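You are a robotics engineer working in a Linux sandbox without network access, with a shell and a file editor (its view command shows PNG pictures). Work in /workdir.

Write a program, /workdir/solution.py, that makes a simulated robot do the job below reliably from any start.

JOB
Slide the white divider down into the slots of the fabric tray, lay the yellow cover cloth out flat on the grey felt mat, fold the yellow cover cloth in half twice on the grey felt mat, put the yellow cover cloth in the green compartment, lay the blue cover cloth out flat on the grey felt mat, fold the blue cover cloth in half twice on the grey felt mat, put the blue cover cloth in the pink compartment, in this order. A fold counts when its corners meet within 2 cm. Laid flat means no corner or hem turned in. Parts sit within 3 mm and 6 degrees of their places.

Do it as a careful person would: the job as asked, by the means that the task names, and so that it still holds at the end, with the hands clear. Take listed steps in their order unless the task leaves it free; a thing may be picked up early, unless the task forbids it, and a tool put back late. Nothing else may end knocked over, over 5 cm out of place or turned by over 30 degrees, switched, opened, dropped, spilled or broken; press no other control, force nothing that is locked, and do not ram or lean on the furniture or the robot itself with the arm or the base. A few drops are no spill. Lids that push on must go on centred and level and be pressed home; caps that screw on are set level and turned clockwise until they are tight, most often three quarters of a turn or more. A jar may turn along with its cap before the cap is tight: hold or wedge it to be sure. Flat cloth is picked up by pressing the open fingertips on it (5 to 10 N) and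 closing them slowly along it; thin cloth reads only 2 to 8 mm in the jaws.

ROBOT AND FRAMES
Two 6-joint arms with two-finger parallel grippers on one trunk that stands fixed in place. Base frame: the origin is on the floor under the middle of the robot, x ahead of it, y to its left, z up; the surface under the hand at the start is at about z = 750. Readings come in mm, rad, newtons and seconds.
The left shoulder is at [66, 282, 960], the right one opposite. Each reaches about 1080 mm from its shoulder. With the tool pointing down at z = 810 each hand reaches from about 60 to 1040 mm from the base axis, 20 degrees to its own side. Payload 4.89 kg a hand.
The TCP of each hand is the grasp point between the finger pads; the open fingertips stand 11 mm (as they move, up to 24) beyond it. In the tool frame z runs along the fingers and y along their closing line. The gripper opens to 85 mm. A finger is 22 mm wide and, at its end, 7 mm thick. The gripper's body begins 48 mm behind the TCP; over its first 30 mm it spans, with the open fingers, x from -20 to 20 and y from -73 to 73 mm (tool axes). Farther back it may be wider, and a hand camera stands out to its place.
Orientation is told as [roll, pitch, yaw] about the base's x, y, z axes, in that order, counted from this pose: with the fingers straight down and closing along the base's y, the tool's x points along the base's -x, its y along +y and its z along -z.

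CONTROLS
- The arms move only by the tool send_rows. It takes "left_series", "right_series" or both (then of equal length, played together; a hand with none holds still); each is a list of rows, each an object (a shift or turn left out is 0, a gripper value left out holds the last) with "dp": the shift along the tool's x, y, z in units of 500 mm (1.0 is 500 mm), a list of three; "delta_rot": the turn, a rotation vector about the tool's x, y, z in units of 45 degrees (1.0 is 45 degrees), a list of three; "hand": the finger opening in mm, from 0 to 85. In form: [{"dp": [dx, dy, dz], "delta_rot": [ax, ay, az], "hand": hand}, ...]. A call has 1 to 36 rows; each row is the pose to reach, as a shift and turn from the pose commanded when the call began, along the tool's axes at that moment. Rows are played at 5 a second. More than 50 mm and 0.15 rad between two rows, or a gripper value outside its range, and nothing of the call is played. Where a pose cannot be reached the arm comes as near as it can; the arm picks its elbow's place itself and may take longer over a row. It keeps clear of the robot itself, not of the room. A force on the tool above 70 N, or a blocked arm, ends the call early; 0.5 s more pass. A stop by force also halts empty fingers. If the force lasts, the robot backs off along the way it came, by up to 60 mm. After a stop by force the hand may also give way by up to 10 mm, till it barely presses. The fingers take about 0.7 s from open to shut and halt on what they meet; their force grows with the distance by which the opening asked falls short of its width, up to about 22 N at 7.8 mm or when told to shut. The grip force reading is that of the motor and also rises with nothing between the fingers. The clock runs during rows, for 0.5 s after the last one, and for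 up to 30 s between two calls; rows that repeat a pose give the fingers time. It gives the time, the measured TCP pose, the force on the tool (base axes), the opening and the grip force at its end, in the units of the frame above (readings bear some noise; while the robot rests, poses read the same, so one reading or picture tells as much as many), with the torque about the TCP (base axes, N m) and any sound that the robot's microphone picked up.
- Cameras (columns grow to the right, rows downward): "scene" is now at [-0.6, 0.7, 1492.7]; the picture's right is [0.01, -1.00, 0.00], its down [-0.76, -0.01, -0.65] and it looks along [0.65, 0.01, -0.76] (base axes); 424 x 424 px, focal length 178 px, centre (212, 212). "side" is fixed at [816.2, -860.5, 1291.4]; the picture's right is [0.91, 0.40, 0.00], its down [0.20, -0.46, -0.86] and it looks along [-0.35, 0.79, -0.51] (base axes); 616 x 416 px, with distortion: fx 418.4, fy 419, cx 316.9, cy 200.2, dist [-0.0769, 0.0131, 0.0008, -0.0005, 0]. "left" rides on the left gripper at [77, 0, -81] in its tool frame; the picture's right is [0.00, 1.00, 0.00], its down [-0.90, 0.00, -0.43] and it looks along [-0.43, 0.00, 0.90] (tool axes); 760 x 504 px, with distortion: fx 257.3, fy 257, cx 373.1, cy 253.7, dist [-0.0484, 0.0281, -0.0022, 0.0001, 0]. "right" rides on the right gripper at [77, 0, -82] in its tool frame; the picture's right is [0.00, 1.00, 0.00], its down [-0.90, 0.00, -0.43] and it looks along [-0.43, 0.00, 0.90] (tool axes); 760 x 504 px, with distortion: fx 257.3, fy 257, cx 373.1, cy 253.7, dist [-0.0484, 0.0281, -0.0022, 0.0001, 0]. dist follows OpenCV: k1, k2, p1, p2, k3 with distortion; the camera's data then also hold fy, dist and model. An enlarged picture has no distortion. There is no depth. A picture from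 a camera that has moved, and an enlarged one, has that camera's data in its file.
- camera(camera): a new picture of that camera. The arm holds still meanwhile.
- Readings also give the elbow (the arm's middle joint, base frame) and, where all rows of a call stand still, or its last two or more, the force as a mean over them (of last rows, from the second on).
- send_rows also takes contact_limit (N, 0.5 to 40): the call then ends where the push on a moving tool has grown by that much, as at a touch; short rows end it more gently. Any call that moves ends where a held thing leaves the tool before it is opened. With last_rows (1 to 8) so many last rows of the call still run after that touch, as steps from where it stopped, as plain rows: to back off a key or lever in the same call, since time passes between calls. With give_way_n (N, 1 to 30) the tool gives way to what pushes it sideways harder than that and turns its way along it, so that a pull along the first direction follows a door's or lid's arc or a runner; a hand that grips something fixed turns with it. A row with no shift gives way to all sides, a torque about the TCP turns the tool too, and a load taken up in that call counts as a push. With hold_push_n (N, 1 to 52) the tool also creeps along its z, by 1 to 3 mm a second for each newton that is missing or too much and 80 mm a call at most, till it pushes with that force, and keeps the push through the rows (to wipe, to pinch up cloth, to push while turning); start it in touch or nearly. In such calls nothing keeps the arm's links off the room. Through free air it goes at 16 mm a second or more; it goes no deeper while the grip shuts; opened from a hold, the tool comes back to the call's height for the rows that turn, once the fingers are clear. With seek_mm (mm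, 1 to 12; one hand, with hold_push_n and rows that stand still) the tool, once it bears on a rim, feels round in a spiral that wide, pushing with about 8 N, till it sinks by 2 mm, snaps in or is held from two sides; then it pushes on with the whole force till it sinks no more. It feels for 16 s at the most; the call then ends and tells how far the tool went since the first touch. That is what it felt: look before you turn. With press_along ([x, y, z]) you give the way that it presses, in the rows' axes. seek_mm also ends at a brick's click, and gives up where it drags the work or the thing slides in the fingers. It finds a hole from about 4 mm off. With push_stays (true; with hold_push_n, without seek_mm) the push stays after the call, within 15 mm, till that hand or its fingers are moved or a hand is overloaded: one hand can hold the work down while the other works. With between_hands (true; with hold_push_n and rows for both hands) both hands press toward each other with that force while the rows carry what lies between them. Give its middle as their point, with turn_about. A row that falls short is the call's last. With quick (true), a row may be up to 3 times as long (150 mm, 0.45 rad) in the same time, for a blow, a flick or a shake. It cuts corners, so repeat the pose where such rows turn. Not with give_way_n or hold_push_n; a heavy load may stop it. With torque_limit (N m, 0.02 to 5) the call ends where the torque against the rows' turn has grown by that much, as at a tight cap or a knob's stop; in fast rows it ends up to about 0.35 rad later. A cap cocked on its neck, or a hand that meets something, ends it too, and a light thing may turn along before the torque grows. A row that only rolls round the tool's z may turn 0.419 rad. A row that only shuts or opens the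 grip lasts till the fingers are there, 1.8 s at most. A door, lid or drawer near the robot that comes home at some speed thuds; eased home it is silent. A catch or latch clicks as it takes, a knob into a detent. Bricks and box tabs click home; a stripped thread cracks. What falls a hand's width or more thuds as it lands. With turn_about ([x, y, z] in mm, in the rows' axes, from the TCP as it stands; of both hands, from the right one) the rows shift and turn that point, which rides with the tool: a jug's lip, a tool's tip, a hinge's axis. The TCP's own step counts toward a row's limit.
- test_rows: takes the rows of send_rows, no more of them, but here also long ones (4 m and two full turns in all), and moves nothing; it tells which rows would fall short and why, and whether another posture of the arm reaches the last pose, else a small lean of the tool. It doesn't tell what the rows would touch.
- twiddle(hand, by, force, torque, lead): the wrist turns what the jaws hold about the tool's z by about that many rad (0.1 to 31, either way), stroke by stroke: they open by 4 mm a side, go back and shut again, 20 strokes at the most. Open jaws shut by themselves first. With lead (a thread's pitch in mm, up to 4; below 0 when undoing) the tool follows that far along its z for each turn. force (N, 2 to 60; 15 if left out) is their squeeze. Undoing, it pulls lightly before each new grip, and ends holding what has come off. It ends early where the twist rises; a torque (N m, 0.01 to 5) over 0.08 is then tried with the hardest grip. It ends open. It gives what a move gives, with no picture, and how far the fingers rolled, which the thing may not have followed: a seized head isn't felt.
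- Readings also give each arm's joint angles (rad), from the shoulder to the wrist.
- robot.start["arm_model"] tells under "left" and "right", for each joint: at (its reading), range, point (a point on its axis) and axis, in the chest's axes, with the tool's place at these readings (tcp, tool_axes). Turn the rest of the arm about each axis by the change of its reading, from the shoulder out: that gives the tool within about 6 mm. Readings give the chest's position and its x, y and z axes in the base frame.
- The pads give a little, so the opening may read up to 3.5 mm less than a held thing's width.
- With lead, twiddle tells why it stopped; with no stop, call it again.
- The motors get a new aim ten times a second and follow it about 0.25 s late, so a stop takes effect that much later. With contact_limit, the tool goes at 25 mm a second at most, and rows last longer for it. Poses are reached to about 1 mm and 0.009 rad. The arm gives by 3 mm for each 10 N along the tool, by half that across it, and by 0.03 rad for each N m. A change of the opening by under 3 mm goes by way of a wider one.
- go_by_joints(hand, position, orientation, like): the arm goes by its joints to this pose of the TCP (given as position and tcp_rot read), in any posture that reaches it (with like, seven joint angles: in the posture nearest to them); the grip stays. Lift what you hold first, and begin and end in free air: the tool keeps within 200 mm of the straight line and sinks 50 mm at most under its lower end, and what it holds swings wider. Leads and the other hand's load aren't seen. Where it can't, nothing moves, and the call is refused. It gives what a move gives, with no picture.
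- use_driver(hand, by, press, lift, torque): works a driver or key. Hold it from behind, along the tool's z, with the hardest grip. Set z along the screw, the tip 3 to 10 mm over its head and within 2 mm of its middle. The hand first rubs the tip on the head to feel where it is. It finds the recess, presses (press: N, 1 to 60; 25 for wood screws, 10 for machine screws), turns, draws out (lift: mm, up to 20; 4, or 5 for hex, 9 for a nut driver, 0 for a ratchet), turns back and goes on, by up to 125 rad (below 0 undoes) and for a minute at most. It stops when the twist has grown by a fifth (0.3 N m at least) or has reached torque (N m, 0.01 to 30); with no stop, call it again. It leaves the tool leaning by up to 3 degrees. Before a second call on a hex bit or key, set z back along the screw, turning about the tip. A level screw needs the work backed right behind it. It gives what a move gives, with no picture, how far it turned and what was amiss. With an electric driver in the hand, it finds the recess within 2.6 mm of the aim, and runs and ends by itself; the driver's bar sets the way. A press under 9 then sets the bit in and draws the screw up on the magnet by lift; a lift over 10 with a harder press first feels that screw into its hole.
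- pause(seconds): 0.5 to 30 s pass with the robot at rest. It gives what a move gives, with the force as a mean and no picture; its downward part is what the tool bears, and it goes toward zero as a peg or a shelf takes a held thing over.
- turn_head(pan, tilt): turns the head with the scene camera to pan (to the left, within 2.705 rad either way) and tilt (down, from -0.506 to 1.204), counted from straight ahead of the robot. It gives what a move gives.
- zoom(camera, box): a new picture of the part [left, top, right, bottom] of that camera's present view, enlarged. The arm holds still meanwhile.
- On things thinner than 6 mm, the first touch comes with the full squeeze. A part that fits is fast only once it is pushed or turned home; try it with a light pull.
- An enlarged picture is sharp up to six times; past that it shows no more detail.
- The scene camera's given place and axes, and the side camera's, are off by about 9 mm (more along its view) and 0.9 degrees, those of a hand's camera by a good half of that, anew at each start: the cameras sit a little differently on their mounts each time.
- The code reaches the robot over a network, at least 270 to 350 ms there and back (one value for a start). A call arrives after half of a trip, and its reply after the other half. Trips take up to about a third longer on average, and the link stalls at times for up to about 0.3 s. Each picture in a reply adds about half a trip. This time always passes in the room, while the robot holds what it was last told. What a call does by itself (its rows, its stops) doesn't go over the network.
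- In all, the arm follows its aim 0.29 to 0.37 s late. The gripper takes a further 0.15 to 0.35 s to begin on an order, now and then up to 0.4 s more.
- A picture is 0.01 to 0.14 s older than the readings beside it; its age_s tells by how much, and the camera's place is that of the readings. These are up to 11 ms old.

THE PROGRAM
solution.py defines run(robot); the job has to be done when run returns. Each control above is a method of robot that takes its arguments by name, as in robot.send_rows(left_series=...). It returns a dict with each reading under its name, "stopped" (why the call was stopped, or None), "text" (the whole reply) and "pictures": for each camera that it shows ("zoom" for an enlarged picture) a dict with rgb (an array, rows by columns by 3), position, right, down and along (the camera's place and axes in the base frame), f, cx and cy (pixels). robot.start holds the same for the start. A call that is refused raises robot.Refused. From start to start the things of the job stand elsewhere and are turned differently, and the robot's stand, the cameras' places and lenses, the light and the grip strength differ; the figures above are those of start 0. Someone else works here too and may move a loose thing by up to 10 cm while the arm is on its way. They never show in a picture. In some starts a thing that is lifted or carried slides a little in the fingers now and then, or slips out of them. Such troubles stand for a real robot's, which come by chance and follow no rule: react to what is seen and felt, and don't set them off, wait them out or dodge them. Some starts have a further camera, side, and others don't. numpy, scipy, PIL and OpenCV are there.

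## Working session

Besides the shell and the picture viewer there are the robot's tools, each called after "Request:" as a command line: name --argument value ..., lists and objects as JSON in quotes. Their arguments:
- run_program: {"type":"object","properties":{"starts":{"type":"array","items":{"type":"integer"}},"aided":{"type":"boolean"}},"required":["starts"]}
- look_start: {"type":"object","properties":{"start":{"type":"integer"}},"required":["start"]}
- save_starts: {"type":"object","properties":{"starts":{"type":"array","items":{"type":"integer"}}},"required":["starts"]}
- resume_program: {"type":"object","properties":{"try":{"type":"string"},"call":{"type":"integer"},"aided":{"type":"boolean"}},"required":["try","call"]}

Start 0 reads:
time: 0.0
left_position: [605.0, 307.9, 1078.2]
left_tcp_rot: [0.0, 0.0, 0.0]
left_contact_force: [0.4, 0.5, 0.1]
left_torque: [0.03, -0.04, 0.02]
left_grip_width: 85.0
left_grasp_force: 0.1
left_joint angles: [-0.04, 0.126, 0.0, 1.602, 1.728, 1.571, -0.04]
left_elbow: [114.0, 415.1, 1384.2]
right_position: [571.7, -236.9, 1075.1]
right_tcp_rot: [0.0, 0.0, 0.0]
right_contact_force: [-0.4, -0.1, 0.6]
right_torque: [-0.03, 0.03, 0.0]
right_grip_width: 84.9
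right_grasp_force: 0.0
right_joint angles: [0.094, 0.094, 0.0, 1.646, 1.74, 1.571, 0.094]
right_elbow: [101.4, -407.9, 1382.1]
chest position: [-0.1, -0.1, 960.0]
chest axes: [[1.0, 0.0, 0.0], [0.0, 1.0, 0.0], [0.0, 0.0, 1.0]]
head pan, tilt: [0.009, 0.869]
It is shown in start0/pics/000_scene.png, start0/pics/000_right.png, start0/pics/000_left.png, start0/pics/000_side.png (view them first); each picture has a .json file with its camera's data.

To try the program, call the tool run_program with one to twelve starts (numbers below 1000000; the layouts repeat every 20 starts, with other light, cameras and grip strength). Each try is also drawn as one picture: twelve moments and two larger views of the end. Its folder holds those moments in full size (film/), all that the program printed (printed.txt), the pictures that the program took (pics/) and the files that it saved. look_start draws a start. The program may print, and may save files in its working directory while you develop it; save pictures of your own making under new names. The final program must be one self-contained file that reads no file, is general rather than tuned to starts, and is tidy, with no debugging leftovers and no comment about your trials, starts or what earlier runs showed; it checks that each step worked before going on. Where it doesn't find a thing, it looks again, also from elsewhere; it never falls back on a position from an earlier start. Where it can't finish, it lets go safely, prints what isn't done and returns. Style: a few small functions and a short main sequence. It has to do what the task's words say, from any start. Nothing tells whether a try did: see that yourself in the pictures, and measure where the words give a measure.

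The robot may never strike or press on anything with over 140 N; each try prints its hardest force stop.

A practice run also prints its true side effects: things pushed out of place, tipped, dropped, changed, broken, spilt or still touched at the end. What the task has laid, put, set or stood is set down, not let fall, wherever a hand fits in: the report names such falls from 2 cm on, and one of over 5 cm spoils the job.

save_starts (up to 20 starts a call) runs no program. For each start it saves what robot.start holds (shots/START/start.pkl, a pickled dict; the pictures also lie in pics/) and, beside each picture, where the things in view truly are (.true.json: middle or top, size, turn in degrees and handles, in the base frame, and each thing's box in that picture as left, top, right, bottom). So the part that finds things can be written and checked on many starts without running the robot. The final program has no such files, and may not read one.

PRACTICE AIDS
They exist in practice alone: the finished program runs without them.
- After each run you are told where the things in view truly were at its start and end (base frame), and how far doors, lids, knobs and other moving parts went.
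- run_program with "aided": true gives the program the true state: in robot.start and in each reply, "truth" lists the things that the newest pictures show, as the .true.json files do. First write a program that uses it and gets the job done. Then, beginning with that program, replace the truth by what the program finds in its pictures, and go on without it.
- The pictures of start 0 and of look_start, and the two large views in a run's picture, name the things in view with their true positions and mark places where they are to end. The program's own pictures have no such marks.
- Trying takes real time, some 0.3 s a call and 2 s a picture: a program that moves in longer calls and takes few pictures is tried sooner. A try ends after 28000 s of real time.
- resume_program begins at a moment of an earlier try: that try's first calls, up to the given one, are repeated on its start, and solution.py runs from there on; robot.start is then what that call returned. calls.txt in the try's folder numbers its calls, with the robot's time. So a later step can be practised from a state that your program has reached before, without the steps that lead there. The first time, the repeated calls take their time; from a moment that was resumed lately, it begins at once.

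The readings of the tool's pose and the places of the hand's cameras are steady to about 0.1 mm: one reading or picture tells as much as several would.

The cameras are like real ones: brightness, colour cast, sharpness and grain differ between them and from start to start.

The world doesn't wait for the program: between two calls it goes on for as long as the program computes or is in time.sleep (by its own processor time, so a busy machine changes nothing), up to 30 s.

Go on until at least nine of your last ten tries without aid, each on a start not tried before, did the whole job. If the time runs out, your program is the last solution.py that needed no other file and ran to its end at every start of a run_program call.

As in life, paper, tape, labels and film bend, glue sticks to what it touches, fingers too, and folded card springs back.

```bash
cd /workdir && ls -laR . | head -50 && cat start0/pics/*.json && nproc && free -g && python3 --version
```

```text
.:
total 16
drwxr-xr-x  4 agent agent 4096 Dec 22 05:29 .
drwxr-xr-x 22 root  root  4096 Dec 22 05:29 ..
drwxr-xr-x  2 agent agent 4096 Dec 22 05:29 pics
drwxr-xr-x  3 agent agent 4096 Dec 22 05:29 start0

./pics:
total 8
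drwxr-xr-x 2 agent agent 4096 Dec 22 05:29 .
drwxr-xr-x 4 agent agent 4096 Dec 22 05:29 ..

./start0:
total 12
drwxr-xr-x 3 agent agent 4096 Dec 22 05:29 .
drwxr-xr-x 4 agent agent 4096 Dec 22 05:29 ..
drwxr-xr-x 2 agent agent 4096 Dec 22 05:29 pics

./start0/pics:
total 1484
drwxr-xr-x 2 agent agent   4096 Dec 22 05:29 .
drwxr-xr-x 3 agent agent   4096 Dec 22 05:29 ..
-rw-r--r-- 1 agent agent    272 Jan  1  1970 000_left.json
-rw-r--r-- 1 agent agent 431263 Jan  1  1970 000_left.png
-rw-r--r-- 1 agent agent    272 Jan  1  1970 000_right.json
-rw-r--r-- 1 agent agent 456464 Jan  1  1970 000_right.png
-rw-r--r-- 1 agent agent    190 Jan  1  1970 000_scene.json
-rw-r--r-- 1 agent agent 250695 Jan  1  1970 000_scene.png
-rw-r--r-- 1 agent agent    274 Jan  1  1970 000_side.json
-rw-r--r-- 1 agent agent 347226 Jan  1  1970 000_side.png
{"position": [527.7, 307.9, 1160.2], "right": [0.0011, 1.0, 0.0007], "down": [0.9025, -0.0013, 0.4308], "along": [0.4308, 0.0001, -0.9025], "f": 257.3, "cx": 373.1, "cy": 253.7, "fy": 257.0, "dist": [-0.0484, 0.0281, -0.0022, 0.0001, 0], "model": "radial", "age_s": 0.049}{"position": [495.0, -237.3, 1156.2], "right": [0.0016, 1.0, 0.001], "down": [0.9025, -0.0018, 0.4305], "along": [0.4305, 0.0002, -0.9025], "f": 257.3, "cx": 373.1, "cy": 253.7, "fy": 257.0, "dist": [-0.0484, 0.0281, -0.0022, 0.0001, 0], "model": "radial", "age_s": 0.048}{"position": [-0.6, 0.7, 1492.7], "right": [0.0081, -1.0, 0.0], "down": [-0.7636, -0.0062, -0.6456], "along": [0.6456, 0.0052, -0.7637], "f": 177.9, "cx": 212.0, "cy": 212.0, "age_s": 0.035}{"position": [816.2, -860.5, 1291.4], "right": [0.9146, 0.4045, 0.0], "down": [0.2045, -0.4624, -0.8628], "along": [-0.349, 0.7891, -0.5056], "f": 418.4, "cx": 316.9, "cy": 200.2, "fy": 419.0, "dist": [-0.0769, 0.0131, 0.0008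, -0.0005, 0], "model": "radial", "age_s": 0.073}2
               total        used        free      shared  buff/cache   available
Mem:               3           0           3           0           0           3
Swap:              0           0           0
Python 3.13.15
```

View /workdir/start0/pics/000_scene.png

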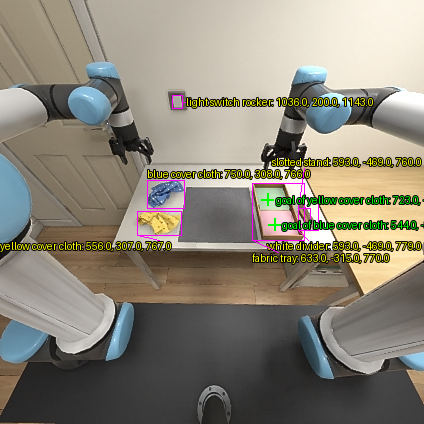

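View /workdir/start0/pics/000_right.png

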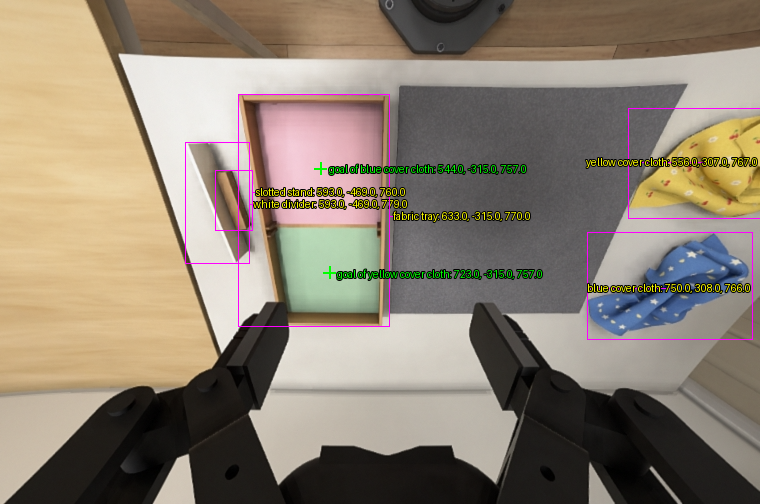

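View /workdir/start0/pics/000_left.png

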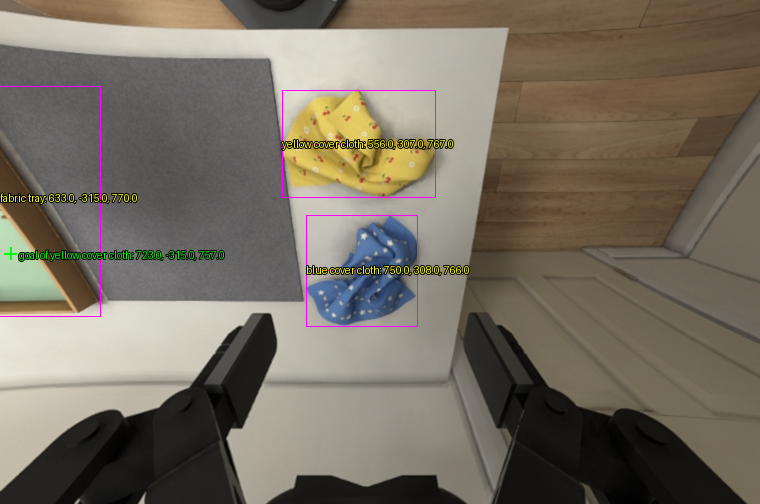

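View /workdir/start0/pics/000_side.png

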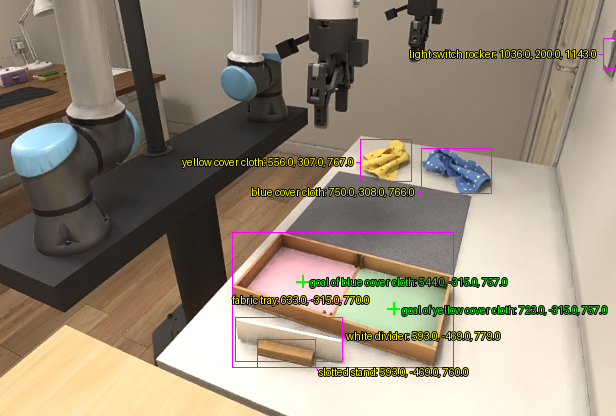

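Request:
save_starts --starts '[0,1,2,3,4,5,6,7,8,9,10,11,12,13,14,15,16,17,18,19]'

```text
shots/0: start.pkl, pics/000_scene.true.json, pics/000_right.true.json, pics/000_left.true.json, pics/000_side.true.json
shots/1: start.pkl, pics/000_scene.true.json, pics/000_right.true.json, pics/000_left.true.json, pics/000_side.true.json
shots/2: start.pkl, pics/000_scene.true.json, pics/000_right.true.json, pics/000_left.true.json, pics/000_side.true.json
shots/3: start.pkl, pics/000_scene.true.json, pics/000_right.true.json, pics/000_left.true.json, pics/000_side.true.json
shots/4: start.pkl, pics/000_scene.true.json, pics/000_right.true.json, pics/000_left.true.json, pics/000_side.true.json
shots/5: start.pkl, pics/000_scene.true.json, pics/000_right.true.json, pics/000_left.true.json, pics/000_side.true.json
shots/6: start.pkl, pics/000_scene.true.json, pics/000_right.true.json, pics/000_left.true.json, pics/000_side.true.json
shots/7: start.pkl, pics/000_scene.true.json, pics/000_right.true.json, pics/000_left.true.json, pics/000_side.true.json
shots/8: start.pkl, pics/000_scene.true.json, pics/000_right.true.json, pics/000_left.true.json, pics/000_side.true.json
shots/9: start.pkl, pics/000_scene.true.json, pics/000_right.true.json, pics/000_left.true.json, pics/000_side.true.json
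shots/10: start.pkl, pics/000_scene.true.json, pics/000_right.true.json, pics/000_left.true.json, pics/000_side.true.json
shots/11: start.pkl, pics/000_scene.true.json, pics/000_right.true.json, pics/000_left.true.json, pics/000_side.true.json
shots/12: start.pkl, pics/000_scene.true.json, pics/000_right.true.json, pics/000_left.true.json, pics/000_side.true.json
shots/13: start.pkl, pics/000_scene.true.json, pics/000_right.true.json, pics/000_left.true.json, pics/000_side.true.json
shots/14: start.pkl, pics/000_scene.true.json, pics/000_right.true.json, pics/000_left.true.json, pics/000_side.true.json
shots/15: start.pkl, pics/000_scene.true.json, pics/000_right.true.json, pics/000_left.true.json, pics/000_side.true.json
shots/16: start.pkl, pics/000_scene.true.json, pics/000_right.true.json, pics/000_left.true.json, pics/000_side.true.json
shots/17: start.pkl, pics/000_scene.true.json, pics/000_right.true.json, pics/000_left.true.json, pics/000_side.true.json
shots/18: start.pkl, pics/000_scene.true.json, pics/000_right.true.json, pics/000_left.true.json, pics/000_side.true.json
shots/19: start.pkl, pics/000_scene.true.json, pics/000_right.true.json, pics/000_left.true.json, pics/000_side.true.json
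```

```bash
cd /workdir && ls shots/0 shots/0/pics && cat shots/0/pics/000_scene.true.json && python3 -c "
import pickle
s=pickle.load(open('shots/0/start.pkl','rb'))
for k,v in s.items():
    if k=='pictures':
        for c,p in v.items(): print(c,{a:(b if a!='rgb' else b.shape) for a,b in p.items()})
    else: print(k,':',v)
"; pip list 2>/dev/null; which gcc g++ cc clang
```

```text
shots/0:
pics
start.pkl

shots/0/pics:
000_left.json
000_left.png
000_left.true.json
000_right.json
000_right.png
000_right.true.json
000_scene.json
000_scene.png
000_scene.true.json
000_side.json
000_side.png
000_side.true.json
{"time_s": 0.0, "things": [{"name": "white divider", "centre": [593.0, -469.0, 779.0], "size": [174.0, 5.0, 46.0], "yaw": 9.0, "tilt": 0, "foot_top_z": [756.0, 802.0], "box": [298, 198, 318, 230]}, {"name": "yellow cover cloth", "centre": [556.0, 307.0, 767.0], "corners": [[502.0, 205.0, 758.0], [600.0, 181.0, 751.0], [583.0, 376.0, 781.0], [540.0, 397.0, 751.0]], "top_z": 800.0, "own_corners": [[517.0, 301.0, 752.0], [540.0, 397.0, 751.0], [505.0, 247.0, 774.0], [600.0, 181.0, 751.0]], "lies_open": 0.27, "box": [137, 211, 181, 235]}, {"name": "grey felt mat", "top": [625.0, -15.0, 754.0], "size": [380.0, 380.0], "yaw": -90.0}, {"name": "green compartment", "top": [723.0, -315.0, 757.0], "size": [172.0, 169.0], "yaw": -90.0}, {"name": "blue cover cloth", "centre": [750.0, 308.0, 766.0], "corners": [[645.0, 335.0, 751.0], [785.0, 182.0, 751.0], [859.0, 296.0, 753.0], [708.0, 385.0, 751.0]], "top_z": 803.0, "own_corners": [[645.0, 335.0, 751.0], [712.0, 268.0, 751.0], [785.0, 182.0, 751.0], [804.0, 389.0, 751.0]], "lies_open": 0.35, "box": [147, 180, 184, 208]}, {"name": "pink compartment", "top": [544.0, -315.0, 757.0], "size": [172.0, 169.0], "yaw": -90.0}, {"name":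 "fabric tray", "centre": [633.0, -315.0, 770.0], "size": [188.0, 364.0, 40.0], "yaw": -90.0, "tilt": 0, "foot_top_z": [750.0, 790.0], "box": [252, 183, 304, 240]}, {"name": "slotted stand", "centre": [593.0, -469.0, 760.0], "size": [40.0, 90.0, 20.0], "yaw": -81.0, "tilt": 0, "foot_top_z": [750.0, 770.0], "box": [298, 208, 310, 224]}, {"name": "light switch rocker", "centre": [1036.0, 200.0, 1143.0], "handles": [[1036.0, 200.0, 1123.0]], "moves": "turns", "axis": [0.0, -1.0, 0.0], "pivot": [1037.0, 200.0, 1143.0], "now": 7.0, "shut_open": [-7.0, 7.0], "box": [172, 95, 182, 108]}]}stopped : None
text : time: 0.0
left_position: [605.0, 307.9, 1078.2]
left_tcp_rot: [0.0, 0.0, 0.0]
left_contact_force: [0.4, 0.5, 0.1]
left_torque: [0.03, -0.04, 0.02]
left_grip_width: 85.0
left_grasp_force: 0.1
left_joint angles: [-0.04, 0.126, 0.0, 1.602, 1.728, 1.571, -0.04]
left_elbow: [114.0, 415.1, 1384.2]
right_position: [571.7, -236.9, 1075.1]
right_tcp_rot: [0.0, 0.0, 0.0]
right_contact_force: [-0.4, -0.1, 0.6]
right_torque: [-0.03, 0.03, 0.0]
right_grip_width: 84.9
right_grasp_force: 0.0
right_joint angles: [0.094, 0.094, 0.0, 1.646, 1.74, 1.571, 0.094]
right_elbow: [101.4, -407.9, 1382.1]
chest position: [-0.1, -0.1, 960.0]
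chest axes: [[1.0, 0.0, 0.0], [0.0, 1.0, 0.0], [0.0, 0.0, 1.0]]
head pan, tilt: [0.009, 0.869]
time : 0.0
left_position : [605.0, 307.9, 1078.2]
left_tcp_rot : [0.0, 0.0, 0.0]
left_contact_force : [0.4, 0.5, 0.1]
left_torque : [0.03, -0.04, 0.02]
left_grip_width : 85.0
left_grasp_force : 0.1
left_joint angles : [-0.04, 0.126, 0.0, 1.602, 1.728, 1.571, -0.04]
left_elbow : [114.0, 415.1, 1384.2]
right_position : [571.7, -236.9, 1075.1]
right_tcp_rot : [0.0, 0.0, 0.0]
right_contact_force : [-0.4, -0.1, 0.6]
right_torque : [-0.03, 0.03, 0.0]
right_grip_width : 84.9
right_grasp_force : 0.0
right_joint angles : [0.094, 0.094, 0.0, 1.646, 1.74, 1.571, 0.094]
right_elbow : [101.4, -407.9, 1382.1]
chest position : [-0.1, -0.1, 960.0]
chest axes : [[1.0, 0.0, 0.0], [0.0, 1.0, 0.0], [0.0, 0.0, 1.0]]
head pan, tilt : [0.009, 0.869]
scene {'position': array([-6.0000e-01,  7.0000e-01,  1.4927e+03]), 'right': array([ 0.0081, -1.    ,  0.    ]), 'down': array([-0.7636, -0.0062, -0.6456]), 'along': array([ 0.6456,  0.0052, -0.7637]), 'f': 177.9, 'cx': 212.0, 'cy': 212.0, 'age_s': 0.035, 'rgb': (424, 424, 3)}
right {'position': array([ 495. , -237.3, 1156.2]), 'right': array([0.0016, 1.    , 0.001 ]), 'down': array([ 0.9025, -0.0018,  0.4305]), 'along': array([ 4.305e-01,  2.000e-04, -9.025e-01]), 'f': 257.3, 'cx': 373.1, 'cy': 253.7, 'fy': 257.0, 'dist': array([-0.0484,  0.0281, -0.0022,  0.0001,  0.    ]), 'model': 'radial', 'age_s': 0.048, 'rgb': (504, 760, 3)}
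left {'position': array([ 527.7,  307.9, 1160.2]), 'right': array([1.1e-03, 1.0e+00, 7.0e-04]), 'down': array([ 0.9025, -0.0013,  0.4308]), 'along': array([ 4.308e-01,  1.000e-04, -9.025e-01]), 'f': 257.3, 'cx': 373.1, 'cy': 253.7, 'fy': 257.0, 'dist': array([-0.0484,  0.0281, -0.0022,  0.0001,  0.    ]), 'model': 'radial', 'age_s': 0.049, 'rgb': (504, 760, 3)}
side {'position': array([ 816.2, -860.5, 1291.4]), 'right': array([0.9146, 0.4045, 0.    ]), 'down': array([ 0.2045, -0.4624, -0.8628]), 'along': array([-0.349 ,  0.7891, -0.5056]), 'f': 418.4, 'cx': 316.9, 'cy': 200.2, 'fy': 419.0, 'dist': array([-0.0769,  0.0131,  0.0008, -0.0005,  0.    ]), 'model': 'radial', 'age_s': 0.073, 'rgb': (416, 616, 3)}
arm_model : {'left': {'at': [-0.04049, 0.12514, 0.0, 1.60291, 1.72823, 1.57045, -0.04032], 'range': [[-2.96706, 2.96706], [-1.65806, 1.95477], [0.0, 0.0], [0.03491, 2.86234], [-1.15192, 4.76475], [-2.96706, 2.96706], [-3.05433, 3.05433]], 'point': [[60.0, 420.0, 0.0], [65.6, 282.1, 0.0], [65.6, 282.1, 0.0], [113.3, 415.1, 421.7], [500.1, 430.8, 360.3], [505.3, 303.9, 360.3], [605.2, 307.9, 260.3]], 'axis': [[0.0, 0.0, -1.0], [-0.0404, 0.9992, 0.0], [0.0, 0.0, 0.0], [-0.0404, 0.9992, 0.0], [0.0404, -0.9992, 0.0], [0.9992, 0.0404, 0.0002], [-0.0002, 0.0003, 1.0]], 'slides': [False, False, False, False, False, False, False], 'tcp': [605.2, 307.9, 118.2], 'tool_axes': [[-1.0, -0.0002, -0.0002], [-0.0002, 1.0, -0.0003], [0.0002, -0.0003, -1.0]]}, 'right': {'at': [0.09442, 0.09477, 0.0, 1.64515, 1.74009, 1.5708, 0.09442], 'range': [[-2.96706, 2.96706], [-1.65806, 1.95477], [0.0, 0.0], [0.03491, 2.86234], [-1.15192, 4.76475], [-2.96706, 2.96706], [-3.05433, 3.05433]], 'point': [[60.0, -420.0, 0.0], [47.0, -282.6, 0.0], [47.0, -282.6, 0.0], [99.4, -409.2, 423.1], [484.1, -372.8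, 357.1], [472.1, -246.4, 357.1], [571.7, -237.0, 257.1]], 'axis': [[0.0, 0.0, 1.0], [-0.0942, 0.9956, 0.0], [0.0, 0.0, 0.0], [-0.0942, 0.9956, 0.0], [0.0942, -0.9956, 0.0], [-0.9956, -0.0942, -0.0001], [0.0001, 0.0, -1.0]], 'slides': [False, False, False, False, False, False, False], 'tcp': [571.7, -237.0, 115.1], 'tool_axes': [[-1.0, 0.0, -0.0001], [0.0, 1.0, 0.0], [0.0001, 0.0, -1.0]]}}which: no gcc in (/usr/local/sbin:/usr/local/bin:/usr/sbin:/usr/bin:/sbin:/bin)
which: no g++ in (/usr/local/sbin:/usr/local/bin:/usr/sbin:/usr/bin:/sbin:/bin)
which: no cc in (/usr/local/sbin:/usr/local/bin:/usr/sbin:/usr/bin:/sbin:/bin)
which: no clang in (/usr/local/sbin:/usr/local/bin:/usr/sbin:/usr/bin:/sbin:/bin)
```

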